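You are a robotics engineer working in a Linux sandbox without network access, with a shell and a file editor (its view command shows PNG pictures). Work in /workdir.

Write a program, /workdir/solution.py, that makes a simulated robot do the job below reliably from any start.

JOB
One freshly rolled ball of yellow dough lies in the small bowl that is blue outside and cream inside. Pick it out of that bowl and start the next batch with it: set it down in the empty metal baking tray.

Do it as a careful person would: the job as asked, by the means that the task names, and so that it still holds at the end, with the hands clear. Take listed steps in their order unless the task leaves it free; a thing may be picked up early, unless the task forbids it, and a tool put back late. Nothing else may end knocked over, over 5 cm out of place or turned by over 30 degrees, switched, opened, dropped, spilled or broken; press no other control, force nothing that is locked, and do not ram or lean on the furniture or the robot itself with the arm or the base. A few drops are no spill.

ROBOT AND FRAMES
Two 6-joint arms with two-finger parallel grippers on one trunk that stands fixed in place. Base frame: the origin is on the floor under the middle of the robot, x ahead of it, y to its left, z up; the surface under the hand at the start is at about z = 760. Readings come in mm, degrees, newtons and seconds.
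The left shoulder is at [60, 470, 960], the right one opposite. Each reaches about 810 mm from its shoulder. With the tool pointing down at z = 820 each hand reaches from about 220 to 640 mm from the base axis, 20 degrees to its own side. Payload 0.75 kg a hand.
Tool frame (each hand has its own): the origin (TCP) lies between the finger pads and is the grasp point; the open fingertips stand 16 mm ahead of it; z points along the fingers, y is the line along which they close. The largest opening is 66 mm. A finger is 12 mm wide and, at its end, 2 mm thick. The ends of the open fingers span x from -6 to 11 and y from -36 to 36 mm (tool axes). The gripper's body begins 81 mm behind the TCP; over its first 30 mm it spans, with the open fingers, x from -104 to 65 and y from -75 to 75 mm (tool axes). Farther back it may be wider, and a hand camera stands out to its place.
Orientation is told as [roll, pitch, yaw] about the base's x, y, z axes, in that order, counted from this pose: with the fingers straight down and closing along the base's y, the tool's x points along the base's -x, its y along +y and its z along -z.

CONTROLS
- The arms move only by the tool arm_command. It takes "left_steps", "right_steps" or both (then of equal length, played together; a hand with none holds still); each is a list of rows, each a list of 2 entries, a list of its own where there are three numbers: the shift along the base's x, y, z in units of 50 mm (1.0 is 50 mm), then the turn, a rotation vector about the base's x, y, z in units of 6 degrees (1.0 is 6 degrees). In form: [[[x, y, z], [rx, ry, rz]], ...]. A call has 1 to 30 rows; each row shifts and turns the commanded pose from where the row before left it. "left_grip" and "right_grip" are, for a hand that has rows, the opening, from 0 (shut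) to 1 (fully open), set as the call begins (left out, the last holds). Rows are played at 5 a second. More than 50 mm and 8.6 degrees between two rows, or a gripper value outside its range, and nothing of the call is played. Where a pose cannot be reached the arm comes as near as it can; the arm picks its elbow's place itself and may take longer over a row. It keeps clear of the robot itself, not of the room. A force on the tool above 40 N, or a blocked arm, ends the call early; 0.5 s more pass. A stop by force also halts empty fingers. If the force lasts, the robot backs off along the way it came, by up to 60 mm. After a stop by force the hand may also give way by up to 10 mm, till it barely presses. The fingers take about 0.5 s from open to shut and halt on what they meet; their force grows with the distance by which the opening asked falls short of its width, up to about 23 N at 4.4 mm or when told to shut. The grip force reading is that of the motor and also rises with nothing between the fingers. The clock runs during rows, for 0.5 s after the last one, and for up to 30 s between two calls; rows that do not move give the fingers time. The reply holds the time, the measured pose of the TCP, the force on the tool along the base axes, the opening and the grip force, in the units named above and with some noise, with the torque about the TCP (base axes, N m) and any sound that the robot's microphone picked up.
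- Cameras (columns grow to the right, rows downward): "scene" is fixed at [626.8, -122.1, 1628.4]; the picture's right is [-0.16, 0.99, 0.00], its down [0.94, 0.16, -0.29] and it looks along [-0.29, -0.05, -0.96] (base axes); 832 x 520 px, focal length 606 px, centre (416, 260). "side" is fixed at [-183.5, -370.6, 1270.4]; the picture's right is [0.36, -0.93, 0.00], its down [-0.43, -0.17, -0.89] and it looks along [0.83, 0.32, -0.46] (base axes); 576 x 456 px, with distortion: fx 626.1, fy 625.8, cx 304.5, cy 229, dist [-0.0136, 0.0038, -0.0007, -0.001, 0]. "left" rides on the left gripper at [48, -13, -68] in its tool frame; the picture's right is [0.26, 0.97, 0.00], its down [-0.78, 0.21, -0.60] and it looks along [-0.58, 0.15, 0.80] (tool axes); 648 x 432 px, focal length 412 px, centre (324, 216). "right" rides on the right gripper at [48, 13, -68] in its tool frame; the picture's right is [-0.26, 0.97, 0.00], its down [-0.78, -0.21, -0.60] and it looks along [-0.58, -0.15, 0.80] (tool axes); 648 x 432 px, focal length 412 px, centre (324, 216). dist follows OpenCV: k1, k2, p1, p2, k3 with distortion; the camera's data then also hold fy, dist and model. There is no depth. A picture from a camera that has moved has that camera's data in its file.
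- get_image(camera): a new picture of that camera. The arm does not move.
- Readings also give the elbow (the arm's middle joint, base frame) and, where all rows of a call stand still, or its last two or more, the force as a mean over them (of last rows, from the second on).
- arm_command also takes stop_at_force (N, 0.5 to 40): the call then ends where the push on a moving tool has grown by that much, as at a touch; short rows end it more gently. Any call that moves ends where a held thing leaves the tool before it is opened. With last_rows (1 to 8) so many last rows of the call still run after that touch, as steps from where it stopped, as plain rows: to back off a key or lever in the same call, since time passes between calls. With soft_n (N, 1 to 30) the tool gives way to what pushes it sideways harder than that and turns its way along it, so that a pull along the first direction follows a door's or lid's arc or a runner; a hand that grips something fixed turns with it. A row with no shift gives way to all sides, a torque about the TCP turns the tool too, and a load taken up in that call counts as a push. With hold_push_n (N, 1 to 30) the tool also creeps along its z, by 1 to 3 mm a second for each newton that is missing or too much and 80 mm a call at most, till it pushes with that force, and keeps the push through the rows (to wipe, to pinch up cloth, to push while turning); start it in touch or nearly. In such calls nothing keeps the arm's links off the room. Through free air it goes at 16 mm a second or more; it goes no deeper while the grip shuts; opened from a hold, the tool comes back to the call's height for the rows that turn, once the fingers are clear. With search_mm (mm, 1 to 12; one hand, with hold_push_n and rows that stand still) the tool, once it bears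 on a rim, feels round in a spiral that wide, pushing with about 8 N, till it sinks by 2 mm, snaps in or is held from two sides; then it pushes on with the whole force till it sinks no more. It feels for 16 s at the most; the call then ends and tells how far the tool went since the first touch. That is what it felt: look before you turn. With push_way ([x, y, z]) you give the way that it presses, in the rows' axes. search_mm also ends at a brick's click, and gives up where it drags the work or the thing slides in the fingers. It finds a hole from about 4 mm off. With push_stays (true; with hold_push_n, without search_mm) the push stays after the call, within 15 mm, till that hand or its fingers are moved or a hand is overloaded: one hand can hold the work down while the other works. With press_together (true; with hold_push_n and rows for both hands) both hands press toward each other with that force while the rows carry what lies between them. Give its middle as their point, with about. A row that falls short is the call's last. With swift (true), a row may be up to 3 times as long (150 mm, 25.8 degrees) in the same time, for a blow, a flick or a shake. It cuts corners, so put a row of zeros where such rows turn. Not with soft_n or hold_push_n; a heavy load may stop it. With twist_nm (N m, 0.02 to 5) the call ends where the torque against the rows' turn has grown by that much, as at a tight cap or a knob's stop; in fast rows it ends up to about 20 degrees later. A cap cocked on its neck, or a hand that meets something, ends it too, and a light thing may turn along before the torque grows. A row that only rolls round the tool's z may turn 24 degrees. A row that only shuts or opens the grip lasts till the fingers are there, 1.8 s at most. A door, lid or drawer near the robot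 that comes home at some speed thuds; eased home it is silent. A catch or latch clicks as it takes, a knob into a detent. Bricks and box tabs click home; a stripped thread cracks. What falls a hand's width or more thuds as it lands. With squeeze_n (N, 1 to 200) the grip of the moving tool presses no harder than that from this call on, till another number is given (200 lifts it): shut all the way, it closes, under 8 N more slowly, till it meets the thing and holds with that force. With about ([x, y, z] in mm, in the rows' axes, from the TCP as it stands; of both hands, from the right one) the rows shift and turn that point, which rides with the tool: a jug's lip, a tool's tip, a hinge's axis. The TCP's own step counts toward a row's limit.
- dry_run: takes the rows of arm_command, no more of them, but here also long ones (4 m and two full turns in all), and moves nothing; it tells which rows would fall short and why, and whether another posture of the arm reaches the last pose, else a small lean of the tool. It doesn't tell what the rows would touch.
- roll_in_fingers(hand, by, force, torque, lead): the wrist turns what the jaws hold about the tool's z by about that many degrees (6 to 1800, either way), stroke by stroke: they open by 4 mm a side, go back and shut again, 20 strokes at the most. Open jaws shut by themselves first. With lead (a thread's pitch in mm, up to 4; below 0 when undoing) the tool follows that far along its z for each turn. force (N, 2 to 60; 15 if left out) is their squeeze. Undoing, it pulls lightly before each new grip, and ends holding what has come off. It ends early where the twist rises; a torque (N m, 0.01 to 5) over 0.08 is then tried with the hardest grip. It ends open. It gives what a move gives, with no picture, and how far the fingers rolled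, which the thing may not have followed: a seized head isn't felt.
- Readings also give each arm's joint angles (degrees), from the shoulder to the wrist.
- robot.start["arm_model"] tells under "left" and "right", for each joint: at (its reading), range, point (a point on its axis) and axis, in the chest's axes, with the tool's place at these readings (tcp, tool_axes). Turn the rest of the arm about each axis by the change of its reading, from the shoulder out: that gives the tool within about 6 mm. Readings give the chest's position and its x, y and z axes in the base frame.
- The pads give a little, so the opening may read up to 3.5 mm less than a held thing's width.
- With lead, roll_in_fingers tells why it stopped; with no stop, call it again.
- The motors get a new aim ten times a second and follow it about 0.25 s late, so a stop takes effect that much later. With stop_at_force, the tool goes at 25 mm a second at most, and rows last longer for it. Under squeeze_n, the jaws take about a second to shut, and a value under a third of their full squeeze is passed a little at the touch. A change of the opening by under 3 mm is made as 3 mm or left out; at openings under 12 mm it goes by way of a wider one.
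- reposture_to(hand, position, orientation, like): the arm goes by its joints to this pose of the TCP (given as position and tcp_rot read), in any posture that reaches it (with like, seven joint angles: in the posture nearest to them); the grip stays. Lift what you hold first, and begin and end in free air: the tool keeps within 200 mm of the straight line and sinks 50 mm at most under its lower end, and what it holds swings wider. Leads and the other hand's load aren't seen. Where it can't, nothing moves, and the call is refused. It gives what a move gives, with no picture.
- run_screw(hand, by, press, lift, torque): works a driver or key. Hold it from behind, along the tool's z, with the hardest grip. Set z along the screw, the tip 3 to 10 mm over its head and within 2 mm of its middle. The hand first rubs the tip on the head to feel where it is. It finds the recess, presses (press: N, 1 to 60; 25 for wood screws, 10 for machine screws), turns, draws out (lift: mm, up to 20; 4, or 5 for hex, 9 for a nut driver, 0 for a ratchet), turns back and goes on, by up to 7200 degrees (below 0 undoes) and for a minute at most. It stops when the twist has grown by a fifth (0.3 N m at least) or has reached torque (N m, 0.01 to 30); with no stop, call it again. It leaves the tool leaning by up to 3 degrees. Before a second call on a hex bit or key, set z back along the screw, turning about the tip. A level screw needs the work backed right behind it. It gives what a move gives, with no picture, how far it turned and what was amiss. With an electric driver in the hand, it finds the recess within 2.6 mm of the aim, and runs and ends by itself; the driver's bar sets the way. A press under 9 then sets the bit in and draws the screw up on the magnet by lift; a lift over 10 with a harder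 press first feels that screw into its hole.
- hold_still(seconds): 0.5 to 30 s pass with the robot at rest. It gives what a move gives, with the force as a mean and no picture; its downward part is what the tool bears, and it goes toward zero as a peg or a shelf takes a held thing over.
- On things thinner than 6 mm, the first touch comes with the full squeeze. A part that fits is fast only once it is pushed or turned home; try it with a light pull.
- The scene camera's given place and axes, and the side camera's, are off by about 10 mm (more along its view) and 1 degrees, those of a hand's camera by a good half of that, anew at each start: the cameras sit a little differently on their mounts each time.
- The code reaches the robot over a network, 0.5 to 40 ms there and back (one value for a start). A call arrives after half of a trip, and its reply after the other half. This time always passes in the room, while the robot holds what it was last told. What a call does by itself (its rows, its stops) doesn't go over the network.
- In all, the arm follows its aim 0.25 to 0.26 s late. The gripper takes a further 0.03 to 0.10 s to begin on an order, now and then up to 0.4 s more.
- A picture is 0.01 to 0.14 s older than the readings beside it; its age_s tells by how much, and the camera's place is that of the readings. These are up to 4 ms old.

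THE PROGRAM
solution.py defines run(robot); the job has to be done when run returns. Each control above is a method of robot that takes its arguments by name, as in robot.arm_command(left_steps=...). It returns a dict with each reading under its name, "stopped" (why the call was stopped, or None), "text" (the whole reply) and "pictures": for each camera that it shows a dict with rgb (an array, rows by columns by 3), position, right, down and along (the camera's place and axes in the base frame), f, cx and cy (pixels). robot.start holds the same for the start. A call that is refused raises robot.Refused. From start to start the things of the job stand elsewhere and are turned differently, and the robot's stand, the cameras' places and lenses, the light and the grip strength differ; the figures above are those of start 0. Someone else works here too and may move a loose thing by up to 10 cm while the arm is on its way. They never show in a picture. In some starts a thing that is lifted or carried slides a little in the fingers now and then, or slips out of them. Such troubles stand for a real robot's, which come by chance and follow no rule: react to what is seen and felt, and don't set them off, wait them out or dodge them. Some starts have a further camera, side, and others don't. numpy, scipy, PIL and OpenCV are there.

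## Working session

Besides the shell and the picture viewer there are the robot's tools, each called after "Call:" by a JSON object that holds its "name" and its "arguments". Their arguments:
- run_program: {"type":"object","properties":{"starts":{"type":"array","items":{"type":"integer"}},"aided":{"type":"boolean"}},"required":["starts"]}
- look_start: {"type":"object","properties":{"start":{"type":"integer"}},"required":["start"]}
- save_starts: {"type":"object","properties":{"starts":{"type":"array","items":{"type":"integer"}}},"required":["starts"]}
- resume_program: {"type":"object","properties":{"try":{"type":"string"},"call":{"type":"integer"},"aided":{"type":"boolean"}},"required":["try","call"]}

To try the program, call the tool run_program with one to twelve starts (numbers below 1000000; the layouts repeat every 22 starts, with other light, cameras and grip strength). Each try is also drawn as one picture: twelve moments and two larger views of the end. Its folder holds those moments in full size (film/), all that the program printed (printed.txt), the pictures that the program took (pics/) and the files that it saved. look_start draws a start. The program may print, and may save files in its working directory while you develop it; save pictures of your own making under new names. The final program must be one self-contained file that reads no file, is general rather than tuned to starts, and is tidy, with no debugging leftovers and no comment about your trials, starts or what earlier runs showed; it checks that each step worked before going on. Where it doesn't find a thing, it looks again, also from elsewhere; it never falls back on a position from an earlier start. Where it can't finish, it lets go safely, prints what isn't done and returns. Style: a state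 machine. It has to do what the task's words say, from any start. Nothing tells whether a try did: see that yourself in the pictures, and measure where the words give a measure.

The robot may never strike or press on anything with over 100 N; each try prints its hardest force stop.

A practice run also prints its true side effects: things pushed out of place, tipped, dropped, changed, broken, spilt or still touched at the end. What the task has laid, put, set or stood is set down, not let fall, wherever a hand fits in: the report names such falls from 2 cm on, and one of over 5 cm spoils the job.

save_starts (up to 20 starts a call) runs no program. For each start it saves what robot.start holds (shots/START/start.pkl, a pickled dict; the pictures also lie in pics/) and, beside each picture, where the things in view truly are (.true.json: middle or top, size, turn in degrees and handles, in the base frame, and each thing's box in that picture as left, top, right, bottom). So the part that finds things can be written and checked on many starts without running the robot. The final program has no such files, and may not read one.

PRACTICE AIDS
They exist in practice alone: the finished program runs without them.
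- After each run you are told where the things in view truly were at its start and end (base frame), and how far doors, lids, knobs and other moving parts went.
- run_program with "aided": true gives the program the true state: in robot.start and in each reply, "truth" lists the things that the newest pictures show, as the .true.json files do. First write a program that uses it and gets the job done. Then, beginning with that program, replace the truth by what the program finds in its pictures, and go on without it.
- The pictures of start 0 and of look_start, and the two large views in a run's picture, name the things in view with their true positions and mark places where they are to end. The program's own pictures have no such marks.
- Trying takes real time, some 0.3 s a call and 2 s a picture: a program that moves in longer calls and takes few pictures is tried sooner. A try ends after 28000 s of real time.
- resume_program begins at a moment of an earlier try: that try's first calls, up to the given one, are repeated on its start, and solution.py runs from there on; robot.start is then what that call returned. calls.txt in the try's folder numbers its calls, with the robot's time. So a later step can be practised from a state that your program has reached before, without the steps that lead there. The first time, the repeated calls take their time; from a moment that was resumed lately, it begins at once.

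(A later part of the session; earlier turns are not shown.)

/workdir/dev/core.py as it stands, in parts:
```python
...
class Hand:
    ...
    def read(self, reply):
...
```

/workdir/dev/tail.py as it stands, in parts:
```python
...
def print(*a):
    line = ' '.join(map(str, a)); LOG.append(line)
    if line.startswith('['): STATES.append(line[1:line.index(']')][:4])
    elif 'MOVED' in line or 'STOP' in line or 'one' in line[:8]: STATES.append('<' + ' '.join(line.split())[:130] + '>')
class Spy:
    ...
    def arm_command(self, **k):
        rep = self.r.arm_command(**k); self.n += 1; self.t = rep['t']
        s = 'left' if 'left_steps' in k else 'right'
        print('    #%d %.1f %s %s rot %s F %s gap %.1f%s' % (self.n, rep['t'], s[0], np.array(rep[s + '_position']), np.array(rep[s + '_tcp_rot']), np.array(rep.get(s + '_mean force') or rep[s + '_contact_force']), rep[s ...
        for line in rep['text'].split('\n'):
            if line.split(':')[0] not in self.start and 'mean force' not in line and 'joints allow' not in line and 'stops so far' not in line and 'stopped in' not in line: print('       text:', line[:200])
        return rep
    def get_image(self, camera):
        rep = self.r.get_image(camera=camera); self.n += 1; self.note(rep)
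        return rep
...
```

```bash
cd /workdir && ls runs/010_start10; f=$(find runs/010_start10 -name log.txt); grep -n "lost" $f; awk '/\[grasp\]/{n++} n==2' $f | cut -c1-190 | head -36;  awk '/\[straddle\]/{n++} n==2' $f | cut -c1-190 | head -8; echo ===== 12; f=$(find runs/010_start12 -name log.txt); awk '/\[straddle\]/{n++} n==2' $f | cut -c1-190 | head -24; echo ===== 15; f=$(find runs/010_start15 -name log.txt); awk '/\[straddle\]/{n++} n>=1' $f | grep -v "^\[surv\|^\[plan\|bowl" | cut -c1-190 | head -70
```

```text
calls.txt
film
film.png
log.txt
pics
printed.txt
solution.py
74:[lost] t=81.7 #59
[grasp] t=66.6 #47
    #48 67.8 l [345.6   4.9 779. ] rot [  0.3   0.1 -57.9] F [-7.8 14.   2.4] gap 32.0
    #49 69.8 l [345.3   4.8 778.8] rot [  0.3   0.1 -58.1] F [-2.2  4.2  2.7] gap 25.3
    #50 71.7 l [342.3  10.8 815.4] rot [  0.3   2.3 -58. ] F [ 3.8 -4.3 -7.5] gap 25.3
    #51 72.6 l [343.    9.8 835.4] rot [  0.3   2.3 -58. ] F [-1.7  3.4 -8.7] gap 25.3
      holds#53 True T [346.  13. 769.] top+14 ext [25. 26.]
[carry] t=72.6 #53
    #55 76.1 l [344.5   7.6 877.5] rot [  0.3   2.3 -57.9] F [-1.2  2.4 -9. ] gap 25.3
    #56 79.6 l [555.4 205.2 900.2] rot [  0.1  -6.5 -28.2] F [-23.4  11.8  -3. ] gap 25.3
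    #57 81.7 l [559.8 207.4 825.2] rot [ -0.1  -5.1 -27.4] F [ 5.2 -3.8  5.6] gap 25.3
      holds#59 False T [346.  13. 769.] top+14 ext [25. 26.]
   spot [557.6 209.7 829. ] tray [601.1 169.2] 0.69 [591.0, 157.0, 774.0]
[lost] t=81.7 #59
[survey] t=81.7 #59
    #60 82.9 l [553.4 211.  854.8] rot [ -0.1  -2.2 -27.3] F [-1.8  1.1 -8.4] gap 25.3
    #61 83.8 l [555.7 209.9 885.8] rot [ -0.1  -2.2 -27.3] F [-3.6  1.3 -7.7] gap 25.3
    #62 86.7 l [ 279.2  421.  1029.8] rot [ 0.2 -2.8 -0.3] F [11.5 -3.3  4.5] gap 65.3
   bowl [458. -76. 827.] ball [357.6  27.6 773. ] tray (array([601.1, 169.2]), 0.66) T [346.  13. 769.] top+14 ext [25. 26.]
[plan] t=86.7 #63
[approach] t=86.7 #63
    #64 92.7 l [334.9  61.2 908.7] rot [ -0.2   0.2 -55.5] F [-11.2  16.8  -3.1] gap 65.3
      see#65 tool [-55.9 -18.9 140.1] size [141.7] w 26.1 oval 1.01 axis 47 base [350.3   4.5 768.5] T [346.  13. 769.] top+14 ext [25. 26.]
[descend] t=92.7 #65
    #66 94.7 l [352.2   1.6 846.9] rot [ -0.1   0.4 -58. ] F [-14.4  23.4  -0.3] gap 40.3
      see#67 tool [ 4.2  0.2 78.1] size [79.3] w 26.2 oval 1.02 axis 19 base [349.8   5.6 768.8] T [346.  13. 769.] top+14 ext [25. 26.]
    #68 96.0 l [352.6  -0.1 806.7] rot [ -0.1  -0.6 -58.3] F [ 2.9 -5.4  5.2] gap 40.3
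      see#69 tool [ 8.5 -1.4 37. ] size [37.5] w 26.3 oval 1.02 axis 33 base [347.1   6.  769.6] T [346.  13. 769.] top+14 ext [25. 26.]
[straddle] t=96.0 #69
    #70 98.2 l [348.7   3.4 782.7] rot [ -0.1  -0.7 -58.4] F [ 4.  -4.9  5.2] gap 40.3
      see#71 tool [ 4.4 -1.6 12.5] size [12.4] w 26.4 oval 1.01 axis 46 base [345.1   6.2 770.1] T [346.  13. 769.] top+14 ext [25. 26.]
    #72 99.6 l [347.4   3.3 780.3] rot [ -0.1  -0.6 -58.4] F [ 3.5 -5.   5.1] gap 40.3
      see#73 tool [ 3.9 -0.4  9.9] size [9.6] w 26.4 oval 1.01 axis 37 base [345.    6.3 770.3] T [346.  13. 769.] top+14 ext [25. 26.]
[straddle] t=63.0 #43
    #44 65.2 l [349.    2.8 783.6] rot [  0.1  -0.5 -58. ] F [ 3.6 -4.7  4.7] gap 40.0
      see#45 tool [ 4.5 -1.4 12.7] size [11.9] w 28.1 oval 1.13 axis 31 base [345.5   5.8 770.8] T [347.  13. 769.] top+14 ext [27. 26.]
    #46 66.6 l [346.6   3.7 779.9] rot [  0.1  -0.4 -58. ] F [ 4.  -5.7  4.6] gap 40.0
      see#47 tool [ 2.7 -0.2  9. ] size [8.1] w 28.1 oval 1.13 axis 31 base [345.    5.9 770.9] T [347.  13. 769.] top+14 ext [27. 26.]
[grasp] t=66.6 #47
    #48 67.8 l [345.6   4.9 779. ] rot [  0.3   0.1 -57.9] F [-7.8 14.   2.4] gap 32.0
    #49 69.8 l [345.3   4.8 778.8] rot [  0.3   0.1 -58.1] F [-2.2  4.2  2.7] gap 25.3
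===== 12
[straddle] t=58.8 #43
    #44 60.8 l [344.2   8.4 784.4] rot [ -0.1  -0.4 -57.4] F [ 2.  -2.1  5.1] gap 39.9
      see#45 tool [ 4.7 -1.3 14.3] size [14.3] w 27.0 oval 1.06 axis 39 base [340.6  11.6 770. ] T [339.   6. 771.] top+12 ext [23. 28.]
    #46 62.2 l [342.2   9.3 780.1] rot [ -0.1  -0.3 -57.4] F [ 2.5 -2.9  4.9] gap 39.9
      see#47 tool [ 3.1 -0.2 10.2] size [10.2] w 27.1 oval 1.07 axis 37 base [340.4  11.7 769.9] T [339.   6. 771.] top+12 ext [23. 28.]
[grasp] t=62.2 #47
    #48 63.5 l [341.5   9.8 779.6] rot [ -0.1   0.  -57.4] F [-6.2 11.1  2.6] gap 31.1
    #49 64.8 l [341.    9.3 779.3] rot [  0.1  -0.1 -57.4] F [ 1.1 -0.4  3.2] gap 21.7
    #50 66.6 l [336.4  14.1 812.9] rot [  0.1   2.5 -57.4] F [ 4.3 -6.5 -8.3] gap 24.8
    #51 67.6 l [337.4  12.3 835. ] rot [  0.1   2.6 -57.4] F [ 1.3 -1.9 -8.5] gap 24.8
      holds#53 False T [332.  12. 771.] top+12 ext [25. 27.]
[lost] t=67.6 #53
[survey] t=67.6 #53
    #54 68.7 l [338.5   9.9 884.8] rot [  0.1   2.5 -57.4] F [ 0.2 -1.4 -7.8] gap 24.8
    #55 72.0 l [ 275.1  416.  1029.2] rot [ 0.2 -2.5 -0.2] F [10.8 -4.5  3.1] gap 66.1
   bowl [ 416. -130.  827.] ball [351.1  20.6 773. ] tray (array([560.6, 133.7]), 0.54) T [332.  12. 771.] top+12 ext [25. 27.]
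[plan] t=72.0 #56
[approach] t=72.0 #56
    #57 78.5 l [329.6  57.1 908.8] rot [ -0.2  -0.2 -56.2] F [-10.2  15.6  -1.7] gap 66.1
      see#58 tool [-34.   -8.  143.5] size [148.1] w 24.1 oval 1.13 axis 126 base [341.8  23.7 765.4] T [332.  12. 771.] top+12 ext [25. 27.]
[descend] t=78.5 #58
    #59 80.3 l [343.8  21.  845.4] rot [ -0.2   0.3 -58. ] F [-10.8  16.8   1.3] gap 39.9
      see#60 tool [ 1.6 -5.4 77.9] size [80.3] w 24.2 oval 1.13 axis 127 base [337.9  19.7 767.6] T [332.  12. 771.] top+12 ext [25. 27.]
    #61 81.7 l [341.3  15.1 803.3] rot [  0.   -0.4 -58.1] F [ 1.3 -0.8  5.8] gap 39.9
===== 15
[straddle] t=13.6 #9
    #10 15.6 r [ 404.6 -141.7  790.3] rot [ 0.  -0.6 43.5] F [2.7 1.4 5. ] gap 40.0
      see#11 tool [ 3.5  2.6 13.6] size [14.9] w 25.5 oval 1.11 axis 9 base [ 400.4 -142.1  776.7] T [ 400. -140.  778.] top+13 ext [28. 25.]
    #12 17.0 r [ 402.7 -140.3  789.3] rot [ 0.  -0.5 43.5] F [1.4 0.3 4.9] gap 40.0
      see#13 tool [ 2.9  0.2 12.5] size [13.8] w 25.5 oval 1.11 axis 8 base [ 400.5 -142.1  776.7] T [ 400. -140.  778.] top+13 ext [28. 25.]
    #14 18.4 r [ 402.2 -140.6  786.5] rot [ 0.  -0.4 43.5] F [-1.4 -1.9  4.9] gap 40.0
      see#15 tool [2.6 0.3 9.9] size [11.3] w 25.5 oval 1.11 axis 6 base [ 400.2 -142.1  776.6] T [ 400. -140.  778.] top+13 ext [28. 25.]
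[grasp] t=18.4 #15
    #16 19.5 r [ 401.5 -140.   786.6] rot [ 0.  -0.3 43.6] F [-1.  -1.5  2.7] gap 30.0
    #17 20.9 r [ 401.4 -140.   786.5] rot [ 0.  -0.3 43.3] F [-3.4 -3.7  1.6] gap 22.3
    #18 22.6 r [ 399.3 -141.7  867.3] rot [ 0.   1.9 43.4] F [ 0.7 -0.2 -8.2] gap 22.3
    #19 23.3 r [ 400.2 -140.5  885.2] rot [ 0.   1.9 43.4] F [ 0.4 -0.3 -8.2] gap 22.3
      holds#21 False T [ 395. -142.  781.] top+11 ext [25. 25.]
[lost] t=23.3 #21
    #22 25.9 r [ 274.6 -417.3 1019.7] rot [-0.2 -2.4  0.2] F [8.6 3.2 2.5] gap 65.9
[approach] t=25.9 #23
    #24 30.8 r [ 361.7 -178.8  910.2] rot [ 0.   0.2 43.8] F [ -8.7 -10.   -1.8] gap 65.9
      see#25 tool [-49.8  -2.3 133.7] size [135.4] w 24.3 oval 1.24 axis 64 base [ 398.9 -146.3  776.3] T [ 395. -142.  781.] top+11 ext [25. 25.]
[descend] t=30.8 #25
    #26 34.3 r [ 399.5 -147.   855.4] rot [ -0.9  -0.6 -25.6] F [-10.1 -10.4   0.8] gap 40.0
      see#27 tool [ 1.5  1.9 79.9] size [82.4] w 28.4 oval 1.22 axis 56 base [ 399.2 -146.1  775.5] T [ 395. -142.  781.] top+11 ext [25. 25.]
    #28 35.6 r [ 404.4 -145.2  812.5] rot [  0.4  -0.3 -26.5] F [0.9 2.6 4.9] gap 40.0
      see#29 tool [ 7.3 -2.9 36.3] size [38.2] w 28.3 oval 1.21 axis 56 base [ 396.9 -144.4  776.1] T [ 395. -142.  781.] top+11 ext [25. 25.]
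[straddle] t=35.6 #29
    #30 37.6 r [ 401.4 -148.   788.8] rot [  0.4  -0.3 -26.5] F [2.8 1.4 5.4] gap 40.0
      see#31 tool [ 7.6  1.6 11.8] size [12.9] w 28.3 oval 1.20 axis 57 base [ 395.4 -143.1  776.9] T [ 395. -142.  781.] top+11 ext [25. 25.]
    #32 39.0 r [ 398.3 -145.2  788. ] rot [  0.4  -0.2 -26.4] F [-1.2 -2.   4.3] gap 40.0
      see#33 tool [ 3.6  0.8 10.9] size [11.8] w 28.3 oval 1.20 axis 56 base [ 395.5 -142.8  777.1] T [ 395. -142.  781.] top+11 ext [25. 25.]
    #34 40.4 r [ 397.2 -145.   785.9] rot [  0.1  -0.1 -26.4] F [-4.2 -4.7  4.5] gap 40.0
      see#35 tool [2.7 1.4 8.6] size [9.3] w 28.3 oval 1.19 axis 57 base [ 395.4 -142.5  777.3] T [ 395. -142.  781.] top+11 ext [25. 25.]
[grasp] t=40.4 #35
    #36 41.6 r [ 396.4 -143.9  785.9] rot [  0.3   0.2 -26.7] F [-2.9 -2.5  0.9] gap 32.1
    #37 42.9 r [ 396.1 -145.1  785.7] rot [ -0.1   0.  -26.6] F [-3.6 -4.5  0.9] gap 24.6
    #38 44.6 r [ 394.1 -146.3  868.6] rot [ -1.8   0.6 -26.6] F [-0.2 -0.9 -8.8] gap 24.6
    #39 45.3 r [ 395.3 -145.2  884.7] rot [ -1.8   0.6 -26.6] F [ 0.4 -0.5 -8.3] gap 24.6
      holds#41 False T [ 388. -146.  781.] top+13 ext [27. 22.]
[lost] t=45.3 #41
    #42 47.9 r [ 275.5 -419.4 1019. ] rot [ 2.6 -0.1 -0.2] F [9.8 2.9 1.8] gap 65.7
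[approach] t=47.9 #43
    #44 53.0 r [ 357.4 -181.2  912.9] rot [ 0.1  0.1 43.9] F [-10.1  -9.3  -2.2] gap 65.7
      see#45 tool [-49.1  -3.4 138.4] size [142.] w 28.2 oval 1.23 axis 151 base [ 394.8 -149.6  774.4] T [ 388. -146.  781.] top+13 ext [27. 22.]
[descend] t=53.0 #45
    #46 54.8 r [ 392.7 -147.2  851.9] rot [-0.1  0.3 35.9] F [-10.7  -9.5   2.1] gap 39.8
      see#47 tool [-0.1 -2.1 77.6] size [81.2] w 27.7 oval 1.27 axis 153 base [ 393.8 -149.2  774.3] T [ 388. -146.  781.] top+13 ext [27. 22.]
    #48 56.1 r [ 399.8 -144.6  810.8] rot [ 0.  -0.7 34.9] F [2.  2.8 4.8] gap 39.8
      see#49 tool [ 8.7  2.1 35. ] size [37.3] w 27.6 oval 1.25 axis 153 base [ 391.8 -147.6  775.7] T [ 388. -146.  781.] top+13 ext [27. 22.]
[straddle] t=56.1 #49
    #50 58.1 r [ 396.9 -147.4  788.4] rot [ 0.  -0.7 34.8] F [2.7 1.6 4.9] gap 39.8
      see#51 tool [ 5.   4.5 11.4] size [12.5] w 27.4 oval 1.19 axis 152 base [ 390.4 -146.5  776.9] T [ 388. -146.  781.] top+13 ext [28. 22.]
    #52 59.5 r [ 393.3 -145.2  787.4] rot [ 0.  -0.6 34.8] F [3.1 2.  4. ] gap 39.8
      see#53 tool [ 3.   0.6 10.5] size [11.5] w 27.3 oval 1.18 axis 153 base [ 390.5 -146.4  776.9] T [ 388. -146.  781.] top+13 ext [28. 22.]
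[grasp] t=59.5 #53
    #54 60.7 r [ 392.4 -144.9  787.3] rot [ 0.  -0.5 34.4] F [0.8 0.1 1.7] gap 31.6
    #55 62.0 r [ 392.1 -145.   787.1] rot [ 0.  -0.5 34.4] F [2.5 1.9 1. ] gap 23.8
    #56 63.7 r [ 389.  -146.8  868.5] rot [-0.3  1.6 34.5] F [ 1.  -1.  -8.7] gap 23.8
    #57 64.4 r [ 389.  -146.4  885. ] rot [-0.3  1.6 34.5] F [ 0.7 -0.6 -7.9] gap 23.8
      holds#58 True T [ 383. -146.  878.] top+12 ext [25. 24.]
[carry] t=64.4 #58
    #60 68.4 r [313.    6.2 894.7] rot [ 0.5 -1.7 61.9] F [-10.8 -18.6  -2.2] gap 23.8
    #61 70.3 r [310.7   8.1 823.8] rot [ 0.  -0.7 62.7] F [2.2 2.7 5.3] gap 23.8
      holds#62 True T [306.   6. 817.] top+13 ext [27. 26.]
   spot [310.   6. 829.] tray [544. 124.] 0.82 [553.0, 132.0, 774.0]
[check_spot] t=70.3 #62
   spot [310.   6. 829.] tray [544. 124.] 0.81 [553.0, 132.0, 774.0]
[set_down] t=70.3 #63
    #64 74.3 r [310.3   7.9 792.6] rot [ 0.  -0.7 62.7] F [1.8 3.  5.4] gap 23.8
    #65 75.5 r [309.8   7.2 788. ] rot [ 0.  -0.4 62.7] F [-1.8 -3.2  4.8] gap 23.8
    #66 76.6 r [309.6   7.3 785.9] rot [ 0.  -0.4 62.7] F [-1.3 -3.4  4.4] gap 23.8
    #67 77.7 r [310.1   8.  783.8] rot [ 0.  -0.7 62.7] F [1.2 1.8 4.4] gap 23.8
    #68 78.8 r [310.3   8.3 781.5] rot [ 0.  -0.7 62.7] F [1.9 2.9 4.7] gap 23.8
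```

```bash
cd /workdir && ls runs/010_start15/pics | grep png | head -24 | tr '\n' ' '; echo; ls runs/010_start10/pics | grep png | sed -n 18,28p | tr '\n' ' '; echo; ls runs/010_start12/pics | grep png | sed -n 18,28p | tr '\n' ' '; for s in 8 10 11 12 13 15 16 17 18 19 20 21; do echo; echo -n "$s: "; python3 - <<EOF
import re
L=open('runs/010_start$s/log.txt').read().split('\n')
for i,l in enumerate(L):
    if l.startswith('[grasp]'):
        w=float(re.search(r' w ([\d.]+)',L[i-1]).group(1)); z=re.search(r'tool \[(.*?)\] size \[(.*?)\]',L[i-1])
        g=[float(re.search(r'gap ([\d.]+)',L[i+k]).group(1)) for k in (1,2,3)]
        t=[float(L[i+k].split()[1]) for k in (1,2)]
        h=[x for x in L[i:i+8] if 'holds' in x][0].split()[1]
        print('\n   w',w,'ask %.1f'%(w-3.5),g,'dt %.1f'%(t[1]-t[0]),z.group(1),'|',z.group(2),h,end='')
EOF
done
```

```text
000_left.png 000_right.png 000_scene.png 000_side.png 003_scene.png 006_right.png 008_right.png 010_right.png 013_right.png 015_right.png 017_right.png 023_right.png 024_right.png 027_scene.png 029_right.png 032_right.png 034_right.png 036_right.png 038_right.png 041_right.png 046_right.png 047_right.png 050_scene.png 053_right.png 
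051_left.png 054_left.png 056_left.png 062_left.png 063_left.png 064_scene.png 069_left.png 070_left.png 075_scene.png 078_left.png 080_left.png 
051_left.png 054_left.png 056_left.png 062_left.png 063_left.png 067_scene.png 070_left.png 072_left.png 074_left.png 077_left.png 079_left.png 
8: 
   w 25.8 ask 22.3 [30.1, 22.1, 22.1] dt 1.1  2.5 -0.4  9.9 | 10.4 True
10: 
   w 25.3 ask 21.8 [29.0, 22.0, 22.0] dt 5.9  2.7 -0.1  9.4 | 10.9 True
   w 28.1 ask 24.6 [32.0, 25.3, 25.3] dt 2.0  2.7 -0.2  9.  | 8.1 True
   w 26.4 ask 22.9 [30.4, 23.3, 23.3] dt 5.9  3.9 -0.4  9.9 | 9.6 True
11: 
   w 26.3 ask 22.8 [30.0, 23.0, 23.0] dt 5.9  3.5 -1.5 10.4 | 10.7 True
   w 27.7 ask 24.2 [31.9, 24.1, 24.1] dt 1.4  3.  -0.2  9.9 | 9.6 True
12: 
   w 25.4 ask 21.9 [29.0, 22.0, 22.0] dt 1.5 3.6 0.1 9.1 | 10.9 True
   w 27.1 ask 23.6 [31.1, 21.7, 24.8] dt 1.3  3.1 -0.2 10.2 | 10.2 False
   w 24.7 ask 21.2 [29.0, 21.0, 21.0] dt 1.3 3.6 0.4 6.8 | 7.8 True
13: 
   w 26.0 ask 22.5 [30.0, 22.1, 22.0] dt 1.3 3.2 0.3 9.4 | 9.7 True
15: 
   w 25.5 ask 22.0 [30.0, 22.3, 22.3] dt 1.4 2.6 0.3 9.9 | 11.3 False
   w 28.3 ask 24.8 [32.1, 24.6, 24.6] dt 1.3 2.7 1.4 8.6 | 9.3 False
   w 27.3 ask 23.8 [31.6, 23.8, 23.8] dt 1.3  3.   0.6 10.5 | 11.5 True
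   w 27.8 ask 24.3 [32.1, 23.9, 23.9] dt 1.3  2.9 -0.7  9.4 | 7.3 True
16: 
   w 27.0 ask 23.5 [31.1, 22.9, 22.9] dt 1.6 3.4 0.2 9.3 | 9. True
   w 27.6 ask 24.1 [31.8, 24.1, 24.1] dt 1.3 3.4 0.5 8.9 | 8.8 True
17: 
   w 25.9 ask 22.4 [30.1, 22.1, 22.1] dt 1.5 3.  0.8 9.1 | 9.6 True
   w 27.7 ask 24.2 [32.0, 24.2, 24.0] dt 1.3  2.6 -1.3  8.6 | 8.4 True
18: 
   w 26.7 ask 23.2 [31.0, 23.0, 23.0] dt 1.1 3.9 1.  9.6 | 9.2 True
   w 27.1 ask 23.6 [31.0, 24.0, 24.0] dt 5.9  3.4 -0.1  9.9 | 11. True
19: 
   w 25.6 ask 22.1 [30.1, 22.1, 22.0] dt 1.3  3.7 -1.2  9.  | 9.3 True
20: 
   w 26.1 ask 22.6 [30.0, 23.0, 23.0] dt 1.2 2.6 2.4 9.9 | 10.7 True
   w 30.8 ask 27.3 [35.1, 26.9, 26.9] dt 1.4 4.6 0.5 9.4 | 8. True
21: 
   w 25.8 ask 22.3 [30.0, 22.2, 21.9] dt 1.3  2.  -0.1  8.4 | 9.2 True
   w 27.8 ask 24.3 [32.1, 24.0, 24.0] dt 1.3  3.  -0.   9.1 | 8.7 True
```

```bash
cd /workdir && cat > solution.py <<'EOF'
import numpy as np
np.set_printoptions(precision=1, suppress=True, linewidth=200)
S=[[0,0,0],[0,0,0]]
def run(robot):
    def cmd(tag, rows, gap=None, **k):
        if gap is not None: k['right_grip']=gap/66
        r=robot.arm_command(right_steps=rows, **k)
        i=robot.get_image(camera='right')
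        B=[t for t in i['truth'] if t['name']=='dough ball' and t['centre'][0]<500]
        print(tag, r['t'], r['right_position'], r['right_tcp_rot'][:2], 'gap', r['right_finger_gap'], r['right_grip_force'], r['stopped'], B and (B[0]['centre'], B[0]['top_z']))
    cmd('pre', [[[0,0,3/50],[0,0,0]],S,S], 29.5)
    cmd('close', [S]*3, 22.0)
    for i in range(10): cmd('up', [[[0,0,4/50],[0,0,0]],S])
EOF
```

```text
(no output)
```

Call:
{"name": "resume_program", "arguments": {"try": "runs/010_start15", "call": 15, "aided": true}}

```text
start 15: the program ran to its end; ended at 30 s after 24 calls; force stops 0; side effects: ball is still touched; picture: runs/011_start15/film.png
truly, at the start (base frame, mm): dough ball middle [400.0, -140.0, 778.0]; spare baking tray top [553.0, 132.0, 763.0], turned 89.0 degrees; small bowl middle [400.0, -140.0, 794.0], turned -90.0 degrees; spare baking tray middle [553.0, 132.0, 774.0], turned 89.0 degrees; dough ball middle [650.0, -166.0, 774.0]; dough ball middle [662.0, -210.0, 773.0]; dough ball middle [614.0, -353.0, 773.0]; dough ball middle [661.0, -261.0, 774.0]; dough ball middle [661.0, -305.0, 772.0]; tray of dough balls middle [666.0, -275.0, 774.0], turned -87.0 degrees; dough ball middle [697.0, -206.0, 772.0]; dough ball middle [699.0, -167.0, 774.0]; dough ball middle [661.0, -356.0, 774.0]; dough ball middle [702.0, -247.0, 773.0]; dough ball middle [707.0, -303.0, 773.0]; dough ball middle [740.0, -160.0, 773.0]
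truly, at the end (base frame, mm): dough ball middle [394.0, -144.0, 800.0]; spare baking tray top [553.0, 132.0, 763.0], turned 89.0 degrees; small bowl middle [400.0, -140.0, 794.0], turned -90.0 degrees; dough ball middle [650.0, -166.0, 774.0]; dough ball middle [662.0, -210.0, 773.0]; dough ball middle [661.0, -261.0, 774.0]; tray of dough balls middle [666.0, -275.0, 774.0], turned -87.0 degrees; dough ball middle [614.0, -353.0, 773.0]; dough ball middle [699.0, -167.0, 774.0]; dough ball middle [697.0, -206.0, 772.0]; dough ball middle [661.0, -305.0, 772.0]; spare baking tray middle [553.0, 132.0, 774.0], turned 89.0 degrees; dough ball middle [702.0, -247.0, 773.0]; dough ball middle [661.0, -356.0, 774.0]; dough ball middle [740.0, -160.0, 773.0]; dough ball middle [707.0, -303.0, 773.0]
truly, parts that move: countertop oven timer dial turns from 0 (shut) to 270 (open) degrees: 0 at the start, 0 to 0 on the way, 0 at the end
pre 19.5 [401.6, -140.0, 786.1] [0.0, -0.3] gap 30.0 0.0 None ([400.0, -140.0, 778.0], 791.0)
close 20.6 [401.5, -140.0, 786.1] [0.0, -0.3] gap 22.1 0.2 None ([400.0, -140.0, 778.0], 791.0)
up 21.5 [400.2, -141.3, 786.4] [0.0, 0.2] gap 22.0 0.4 None ([399.0, -141.0, 778.0], 791.0)
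up 22.5 [399.2, -142.7, 786.3] [-0.1, 0.7] gap 22.0 0.6 None ([397.0, -142.0, 778.0], 792.0)
up 23.4 [398.4, -143.2, 786.6] [-0.1, 1.1] gap 22.0 0.2 None ([397.0, -143.0, 778.0], 792.0)
up 24.3 [397.1, -144.2, 786.7] [-0.1, 1.5] gap 22.0 0.2 None ([395.0, -144.0, 778.0], 792.0)
up 25.3 [396.9, -144.2, 790.0] [-0.1, 1.5] gap 22.0 0.5 None ([395.0, -144.0, 781.0], 795.0)
up 26.2 [396.5, -144.8, 793.8] [-0.2, 1.7] gap 22.0 0.2 None ([394.0, -145.0, 785.0], 799.0)
up 27.1 [396.3, -144.9, 796.4] [-0.2, 1.9] gap 22.0 0.3 None ([394.0, -145.0, 788.0], 802.0)
up 28.1 [396.3, -144.6, 800.6] [-0.2, 1.8] gap 22.0 0.6 None ([394.0, -144.0, 792.0], 806.0)
up 29.0 [396.5, -144.4, 804.9] [-0.2, 1.8] gap 22.0 0.4 None ([394.0, -144.0, 796.0], 810.0)
up 29.9 [396.8, -144.1, 808.8] [-0.2, 1.9] gap 22.0 0.2 None ([394.0, -144.0, 800.0], 814.0)
```

```bash
cd /workdir && wc -l dev/core.py dev/tail.py && cat dev/core.py | sed -n 1,400p
```

```text
  736 dev/core.py
   69 dev/tail.py
  805 total
"""Take the dough ball out of the blue bowl and set it down in the empty baking tray.

The fixed camera finds the bowl, the ball and the tray; the hand's camera guides the fingers
onto the ball. The dough yields to about a newton, so it is gripped by width, not by force.
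Where no hand reaches both bowl and tray, the ball rests on the counter while the hands change.
"""
from collections import Counter
from dataclasses import dataclass

import cv2
import numpy as np
from scipy.optimize import least_squares
from scipy.spatial.transform import Rotation

# Lengths are in mm and angles in degrees, in the base frame unless told otherwise.
COUNTER_Z = 760.0
BALL_RADIUS, BALL_RISE = 13.1, 10.0    # the rise is its middle's height over what it lies on
BOWL_RADIUS, BOWL_RIM_Z, BOWL_FLOOR_Z = 74.0, COUNTER_Z + 67, COUNTER_Z + 8
TRAY_HALF, TRAY_RIM_Z, TRAY_FLOOR_Z = 142.0, COUNTER_Z + 27, COUNTER_Z + 3
MAP_X, MAP_Y, MAP_STEP = (180.0, 960.0), (-720.0, 660.0), 2.0

TIP_Z = 16.0                           # the fingertips, along the tool's z
GRASP = np.array([3.5, 0.0, 9.3])      # the ball's middle between the pads, in the tool frame
FULL_GAP, APPROACH_GAP = 66.0, 40.0
PINCH = 3.5                            # how much narrower than the ball the fingers close
SLIDING_FORCE = 5.0                    # the upward force (N) that the joints' friction shows on the way down
WALL_MARGIN = 72.0                     # between the ball's new place and the tray's walls
BOWL_LEAN, OPEN_LEAN = 6.0, 22.0       # the fingers' lean that is planned with, in the bowl and elsewhere
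OVER_BOWL_Z, OVER_TRAY_Z, TRAVEL_Z = BOWL_RIM_Z + 50, TRAY_RIM_Z + 42, BOWL_RIM_Z + 85

UP = np.array([0.0, 0.0, 1.0])
FINGERS_DOWN = np.diag([-1.0, 1.0, -1.0])
STILL = [[0, 0, 0], [0, 0, 0]]


def unit(v):
    return v / np.linalg.norm(v, axis=-1, keepdims=True)


def turn(axis, degrees):
    return Rotation.from_rotvec(np.radians(degrees) * unit(np.array(axis, float))).as_matrix()


def at_height(point, z):
    return np.array([point[0], point[1], z], float)


def flat_distance(a, b):
    return np.linalg.norm(np.asarray(a)[..., :2] - np.asarray(b)[..., :2], axis=-1)


def azimuth(v):
    return np.degrees(np.arctan2(v[1], v[0]))


def square(size):
    return np.ones((size, size), np.uint8)


# ---------------------------------------------------------------- pictures

class View:
    """A white-balanced picture with its pinhole camera and colour masks."""

    def __init__(self, picture):
        self.position = np.array(picture["position"], float)
        self.axes = np.array([picture[k] for k in ("right", "down", "along")], float)
        self.focal = float(picture["f"])
        self.centre = np.array([picture["cx"], picture["cy"]], float) - 0.5
        rgb = picture["rgb"].astype(np.float32)
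        if picture.get("dist") is not None:
            lens = np.array([[self.focal, 0, self.centre[0]], [0, self.focal, self.centre[1]], [0, 0, 1]])
            rgb = cv2.undistort(rgb, lens, np.array(picture["dist"], float))
        self.rgb = self.balanced(cv2.GaussianBlur(rgb, (0, 0), 0.7))
        hue, saturation, self.value = cv2.split(cv2.cvtColor(self.rgb, cv2.COLOR_RGB2HSV))
        self.yellow = (hue > 37) & (hue < 54) & (saturation > 0.30) & (self.value > 0.2)
        self.blue = (hue > 195) & (hue < 245) & (saturation > 0.12) & (self.value > 0.3) & (self.value < 0.85)
        self.dark = (self.value < 0.4) & (saturation < 0.3)

    @staticmethod
    def balanced(rgb):
        """Scale the colours so that the bright, pale surfaces become a neutral 0.9."""
        top = rgb.max(axis=2)
        pale = (top - rgb.min(axis=2) < 0.3 * top) & (top > 0.7 * np.percentile(top, 97)) & (top < 252)
        white = np.median(rgb[pale], axis=0) if pale.sum() > 500 else np.full(3, 200.0)
        return (rgb * (0.9 / np.maximum(white, 60.0))).astype(np.float32)

    def project(self, points):
        seen = (np.asarray(points, float) - self.position) @ self.axes.T
        return self.centre + self.focal * seen[..., :2] / np.maximum(seen[..., 2:], 1e-3)

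    def rays(self, pixels):
        flat = (np.asarray(pixels, float) - self.centre) / self.focal
        return unit(np.concatenate([flat, np.ones_like(flat[..., :1])], axis=-1) @ self.axes)

    def sample(self, image, points):
        """The image's values at the points' pixels; zero outside the picture."""
        pixels = np.clip(self.project(points), -9, 9999).astype(np.float32)
        return cv2.remap(image.astype(np.float32), pixels, None, cv2.INTER_LINEAR)


class Map:
    """A view redrawn on the level plane at height z; rows follow x and columns y."""

    def __init__(self, view, z):
        x, y = np.meshgrid(np.arange(*MAP_X, MAP_STEP), np.arange(*MAP_Y, MAP_STEP), indexing="ij")
        self.points = np.dstack([x, y, np.full_like(x, z)])
        self.yellow = view.sample(view.yellow, self.points)
        self.blue = view.sample(view.blue, self.points)
        robot = cv2.morphologyEx(view.dark.astype(np.uint8), cv2.MORPH_OPEN, square(7))
        clear = view.sample(1 - robot, self.points) > 0.99
        self.seen = cv2.erode(clear.astype(np.uint8), square(5)).astype(np.float32)
        shade = np.log(view.sample(view.rgb[..., 0], self.points) + 0.1)
        self.slope_x = cv2.Sobel(shade, cv2.CV_32F, 0, 1, scale=1 / 8)
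        self.slope_y = cv2.Sobel(shade, cv2.CV_32F, 1, 0, scale=1 / 8)

    def edges(self, angle, full):
        """How clearly (0 to 1) each cell lies on an edge whose normal has this angle (radians)."""
        c, s = np.float32(np.cos(angle)), np.float32(np.sin(angle))
        across = np.abs(c * self.slope_x + s * self.slope_y)
        along = np.abs(c * self.slope_y - s * self.slope_x)
        return np.clip((across - 2 * along) / full, 0, 1) * self.seen

    def room(self):
        """Each cell's distance from the nearest edge, dough or unseen place."""
        bare = (np.hypot(self.slope_x, self.slope_y) < 0.05) & (self.seen > 0) & (self.yellow == 0)
        bare[0] = False
        return cv2.distanceTransform(bare.astype(np.uint8), cv2.DIST_L2, 5) * MAP_STEP


def shifted(image, rows, columns):
    """At each cell, the value of the cell so many rows and columns further on."""
    return cv2.warpAffine(image, np.float32([[1, 0, -columns], [0, 1, -rows]]), image.shape[::-1])


def find_bowl(view):
    """The middle of the round rim that is blue outside and pale inside, or None."""
    plan = Map(view, BOWL_RIM_Z)
    radius = BOWL_RADIUS / MAP_STEP
    near_blue = cv2.dilate(plan.blue, square(5))
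    angles = np.linspace(0, 2 * np.pi, 48, endpoint=False)
    ring, blue = 0, 0
    for angle in angles:
        step = radius * np.cos(angle), radius * np.sin(angle)
        ring = ring + shifted(cv2.dilate(plan.edges(angle, 0.03), square(2)), *step) / len(angles)
        blue = blue + shifted(near_blue, *step) / len(angles)
    inside = (int(1.2 * radius),) * 2
    pale = (cv2.blur(plan.blue, inside) < 0.03) & (cv2.blur(plan.yellow, inside) < 0.15)
    score = (ring + np.minimum(blue, 0.25)) * pale
    best = np.unravel_index(score.argmax(), score.shape)
    return plan.points[best] if score[best] > 0.72 else None


@dataclass
class Tray:
    middle: np.ndarray
    axes: np.ndarray
    support: float

    def local(self, points):
        return (np.asarray(points)[..., :2] - self.middle) @ self.axes

    def margin(self, points):
        """How far the points lie inside the nearest wall; below zero outside."""
        beyond = np.abs(self.local(points)) - TRAY_HALF
        return np.maximum(-beyond.max(axis=-1), 0) - np.linalg.norm(np.maximum(beyond, 0), axis=-1)

    def nearest(self, point, margin):
        """The place nearest to the point that keeps this margin to the walls."""
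        return self.middle + self.axes @ np.clip(self.local(point), margin - TRAY_HALF, TRAY_HALF - margin)


def find_tray(view, near=None):
    """The square rim with no more than one ball of dough in it, or None.

    With near, only the surroundings of that place count, and more of the rim may be hidden.
    """
    plan = Map(view, TRAY_RIM_Z)
    half = int(round(TRAY_HALF / MAP_STEP))
    size = int(np.hypot(*plan.seen.shape))
    allowed = np.ones_like(plan.seen) if near is None else np.float32(flat_distance(plan.points, near) < 140)
    best = None
    for yaw in np.radians(np.arange(0, 90, 2.0)):
        axes = np.array([[np.cos(yaw), -np.sin(yaw)], [np.sin(yaw), np.cos(yaw)]])
        to_plan = np.c_[axes.T, np.array(plan.seen.shape[::-1]) / 2 - axes.T @ [size / 2, size / 2]]

        def upright(image):
            return cv2.warpAffine(image, to_plan, (size, size), flags=cv2.INTER_LINEAR | cv2.WARP_INVERSE_MAP)

        def both_walls(image, rows, columns):
            wall = cv2.blur(image, (2 * rows or 1, 2 * columns or 1))
            return shifted(wall, rows, columns) + shifted(wall, -rows, -columns)

        seen = upright(plan.seen)
        visible = (both_walls(seen, half, 0) + both_walls(seen, 0, half)) / 4
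        ends = both_walls(cv2.dilate(upright(plan.edges(yaw, 0.06)), np.ones((3, 1))), half, 0)
        sides = both_walls(cv2.dilate(upright(plan.edges(yaw + np.pi / 2, 0.06)), np.ones((1, 3))), 0, half)
        found = (ends + sides) / 4
        dough = cv2.boxFilter(upright(plan.yellow), -1, (2 * half, 2 * half), normalize=False) * MAP_STEP ** 2
        score = (found - 0.5 * (visible - found)) * (dough < 1200) * (np.minimum(ends, sides) > 0.4) * upright(allowed)
        row, column = np.unravel_index(score.argmax(), score.shape)
        if best is None or score[row, column] > best.support:
            middle = (to_plan @ [column, row, 1])[::-1] * MAP_STEP + [MAP_X[0], MAP_Y[0]]
            best = Tray(middle, axes, float(score[row, column]))
    return best if best.support > (0.4 if near is None else 0.3) else None


@dataclass
class Ball:
    """A ball's oval outline, seen from origin along ray."""
    origin: np.ndarray
    ray: np.ndarray
    long_axis: np.ndarray
    size: float     # the mean radius, as an angle (radians)
    oval: float     # the long axis over the short one

    def centre(self):
        return self.origin + self.ray * BALL_RADIUS / np.sin(self.size)

    def at_height(self, z):
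        return self.origin + self.ray * (z - self.origin[2]) / min(self.ray[2], -1e-3)

    def width(self, direction, place):
        """The extent along this direction, given the ball's place."""
        share = (unit(direction - (direction @ self.ray) * self.ray) @ self.long_axis) ** 2
        diameter = 2 * np.linalg.norm(place - self.origin) * np.sin(self.size)
        return diameter * np.sqrt(share * self.oval + (1 - share) / self.oval)

    def level_axis(self):
        """The level direction in which the ball is longest."""
        return self.long_axis - self.ray * self.long_axis[2] / self.ray[2]


def fit_ball(view, pixels):
    """Fit an ellipse to these edge pixels; None if they show too little of one."""
    rays = view.rays(pixels)
    middle = unit(rays.mean(axis=0))
    across = unit(view.axes[0] - (view.axes[0] @ middle) * middle)
    plane = np.array([across, np.cross(middle, across)])
    flat = rays @ plane.T / (rays @ middle)[:, None]
    scale = np.linalg.norm(flat, axis=1).mean()
    noise = 0.02 + 0.5 / (view.focal * scale)

    def misfit(shape):
        a, b = shape[3:]
        rounded = (flat / scale - shape[:2]) @ [[1 - a, -b], [-b, 1 + a]] / np.sqrt(1 - a * a - b * b)
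        return np.r_[(np.linalg.norm(rounded, axis=1) - shape[2]) / noise, shape[3:] / 0.05]

    fit = least_squares(misfit, [0, 0, 1, 0, 0], loss="soft_l1", bounds=([-2, -2, 0, -0.6, -0.6], [2, 2, 3, 0.6, 0.6]))
    offsets = (flat / scale - fit.x[:2])[np.abs(fit.fun[:-2]) < 2.5]
    stretch, angle = np.hypot(*fit.x[3:]), np.arctan2(fit.x[4], fit.x[3]) / 2
    if len(np.unique(azimuth(offsets.T) // 20)) < 9 or stretch > 0.45:
        return None
    return Ball(view.position, unit(middle + scale * fit.x[:2] @ plane), [np.cos(angle), np.sin(angle)] @ plane,
                np.arctan(scale * fit.x[2]), (1 + stretch) / (1 - stretch))


def find_balls(view, least_radius):
    """The round yellow things in a picture; edges against the robot or the frame are left out."""
    black = ((view.value < 0.33) & ~view.yellow).astype(np.uint8)
    hidden = cv2.dilate(cv2.erode(black, square(5)), square(11))
    hidden[:2] = hidden[-2:] = hidden[:, :2] = hidden[:, -2:] = 1
    yellow = cv2.morphologyEx(view.yellow.astype(np.uint8), cv2.MORPH_CLOSE, square(3))
    depth = cv2.distanceTransform(yellow, cv2.DIST_L2, cv2.DIST_MASK_PRECISE)
    labels = cv2.connectedComponents(yellow)[1]
    balls = []
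    for label in np.unique(labels[depth >= least_radius]):
        blob = labels == label
        # Keep what a disc of half the blob's radius reaches: the dough's glow on a finger is thinner.
        radius = depth[blob].max() / 2
        outside = np.uint8(~blob | (depth <= radius))
        body = blob & (cv2.distanceTransform(outside, cv2.DIST_L2, cv2.DIST_MASK_PRECISE) <= radius + 1)
        contour = max(cv2.findContours(np.uint8(body), cv2.RETR_EXTERNAL, cv2.CHAIN_APPROX_NONE)[0], key=len)[:, 0]
        pixels = contour[hidden[contour[:, 1], contour[:, 0]] == 0]
        if len(pixels) >= 12:
            balls.append(fit_ball(view, pixels))
    return [ball for ball in balls if ball]


def finger_outline(gap):
    """Points on the fingertips' outline (tool frame), each with a second one further along it."""
    pairs = []
    for side in (-1, 1):
        y = side * (gap / 2 - 0.8)
        near, far = np.array([9.4, y, TIP_Z]), np.array([0.0, y, TIP_Z])
        back = near + [0, side * 1.6, 0]
        for start, end in ((back + 16 * np.array([0.21, side * 0.40, -1]), back), (near, far),
                           (far, far + 20 * np.array([-0.35, side * 0.09, -1]))):
            for part in np.linspace(0.1, 0.9, 8):
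                point = start + part * (end - start)
                pairs.append([point, point - side * unit(end - start)])
    return np.array(pairs)


def locate_camera(view, gap):
    """A hand camera's true place and axes in the tool frame, from its view of the fingertips, or None."""
    outline = finger_outline(gap)
    shade = np.clip(view.value, 0.15, 0.65)

    def traced(points):
        pixels = view.project(points)
        return pixels[..., 0, :], unit(pixels[..., 1, :] - pixels[..., 0, :])[..., ::-1] * [1, -1]

    def contrast(pixels, normals, width):
        smooth = cv2.GaussianBlur(shade, (0, 0), width / 2)
        outside, inside = (cv2.remap(smooth, np.float32(pixels + step * normals), None, cv2.INTER_LINEAR,
                                     borderMode=cv2.BORDER_REPLICATE) for step in (width, -width))
        return outside - inside

    def as_seen(error):
        return (outline - view.position - error[:3]) @ Rotation.from_rotvec(error[3:]).as_matrix() + view.position

    steps = np.arange(-19.5, 20, 1.5)
    shifts = np.stack(np.meshgrid(steps, steps, steps), axis=-1).reshape(-1, 3)
    error = np.r_[shifts[contrast(*traced(outline - shifts[:, None, None]), 6.0).mean(axis=1).argmax()], 0, 0, 0]
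    for reach in (8.0, 4.0):
        pixels, normals = traced(as_seen(error))
        probes = pixels + np.arange(-reach, reach, 0.25)[:, None, None] * normals
        edges = probes[contrast(probes, normals, 1.5).argmax(axis=0), np.arange(len(pixels))]

        def misfit(guess):
            return np.r_[((traced(as_seen(guess))[0] - edges) * normals).sum(axis=1), guess[3:] / np.radians(0.3)]

        fit = least_squares(misfit, error, loss="cauchy", x_scale=[1] * 3 + [0.01] * 3)
        error = fit.x
    if (np.abs(fit.fun) < 1.5).mean() < 0.8:
        return None
    return view.position + error[:3], view.axes @ Rotation.from_rotvec(error[3:]).as_matrix().T


# ---------------------------------------------------------------- hands

class Hand:
    """One arm with its gripper and camera."""

    def __init__(self, robot, side):
        self.robot, self.side = robot, side
        start = robot.start
        self.read(start)
        model = start["arm_model"][side]
        shoulder, elbow, wrist = (np.array(model["point"][i]) for i in (1, 3, 5))
        self.shoulder = np.array(start["chest position"]) + shoulder @ np.array(start["chest axes"])
        self.arm_length = np.linalg.norm(elbow - shoulder) + np.linalg.norm(wrist - elbow)
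        self.hand_length = np.linalg.norm(np.array(model["tcp"]) - wrist)
        self.rest = self.shoulder * [1, 0.9, 1] + [210, 0, 40]
        stated = View(start["pictures"][side])
        self.camera = self.to_tool(stated.position), stated.axes @ self.rotation
        self.calibrated = False

    def read(self, reply):
        def reading(name):
            return reply.get(f"{self.side}_{name}")

        self.position = np.array(reading("position"), float)
        self.rotation = Rotation.from_euler("xyz", reading("tcp_rot"), degrees=True).as_matrix() @ FINGERS_DOWN
        self.gap = reading("finger_gap")
        self.lift_force = (reading("mean force") or reading("contact_force"))[2]

    def to_tool(self, point):
        return (np.asarray(point) - self.position) @ self.rotation

    def to_base(self, point):
        return self.position + self.rotation @ point

    def stretch(self, points, lean):
        """The share of the arm's length that it takes to bring the TCP there with the fingers leaning out."""
        out = flat_distance(points, self.shoulder) - self.hand_length * np.sin(np.radians(lean))
        up = np.asarray(points)[..., 2] - self.shoulder[2] + self.hand_length * np.cos(np.radians(lean))
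        return np.hypot(out, up) / self.arm_length

    def reaches(self, points, lean):
        return self.stretch(points, lean) < 0.955

    def attitude(self, point, most_lean, closing=None):
        """Fingers down, leaning out just enough to keep the elbow well bent.

        They close along the given direction or else across the arm, which is where its joints err least.
        """
        out = point - self.shoulder
        yaw = azimuth(out) + (0 if closing is None else (azimuth(closing) - azimuth(out)) % 180 - 90)
        leans = np.linspace(0, most_lean, 16)
        lean = leans[min((self.stretch(point, leans) > 0.925).sum(), len(leans) - 1)]
        return turn(np.cross(out, UP), lean) @ turn(UP, yaw) @ FINGERS_DOWN

    def command(self, rows, gap=None):
        """Play the rows; returns why they were stopped, or None."""
        grip = {} if gap is None else {f"{self.side}_grip": gap / FULL_GAP}
        reply = self.robot.arm_command(**{f"{self.side}_steps": rows}, **grip)
        self.read(reply)
        return reply["stopped"]

    def move(self, position, rotation=None, pace=35.0, gap=None, rest=0):
        """Go straight to the pose by up to pace mm a row and rest for so many rows; False if stopped."""
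        shift = position - self.position
        spin = Rotation.from_matrix(np.eye(3) if rotation is None else rotation @ self.rotation.T).as_rotvec(True)
        count = int(np.ceil(1.35 * max(np.linalg.norm(shift) / pace, np.linalg.norm(spin) / 7.0, 0.1)))
        shares = np.sqrt(np.sin(np.pi * (np.arange(count) + 0.5) / count))
        rows = [[(shift * share / 50).tolist(), (spin * share / 6).tolist()] for share in shares / shares.sum()]
        rows += [STILL] * rest
        return not any(self.command(rows[first:first + 30], gap) for first in range(0, len(rows), 30))
```

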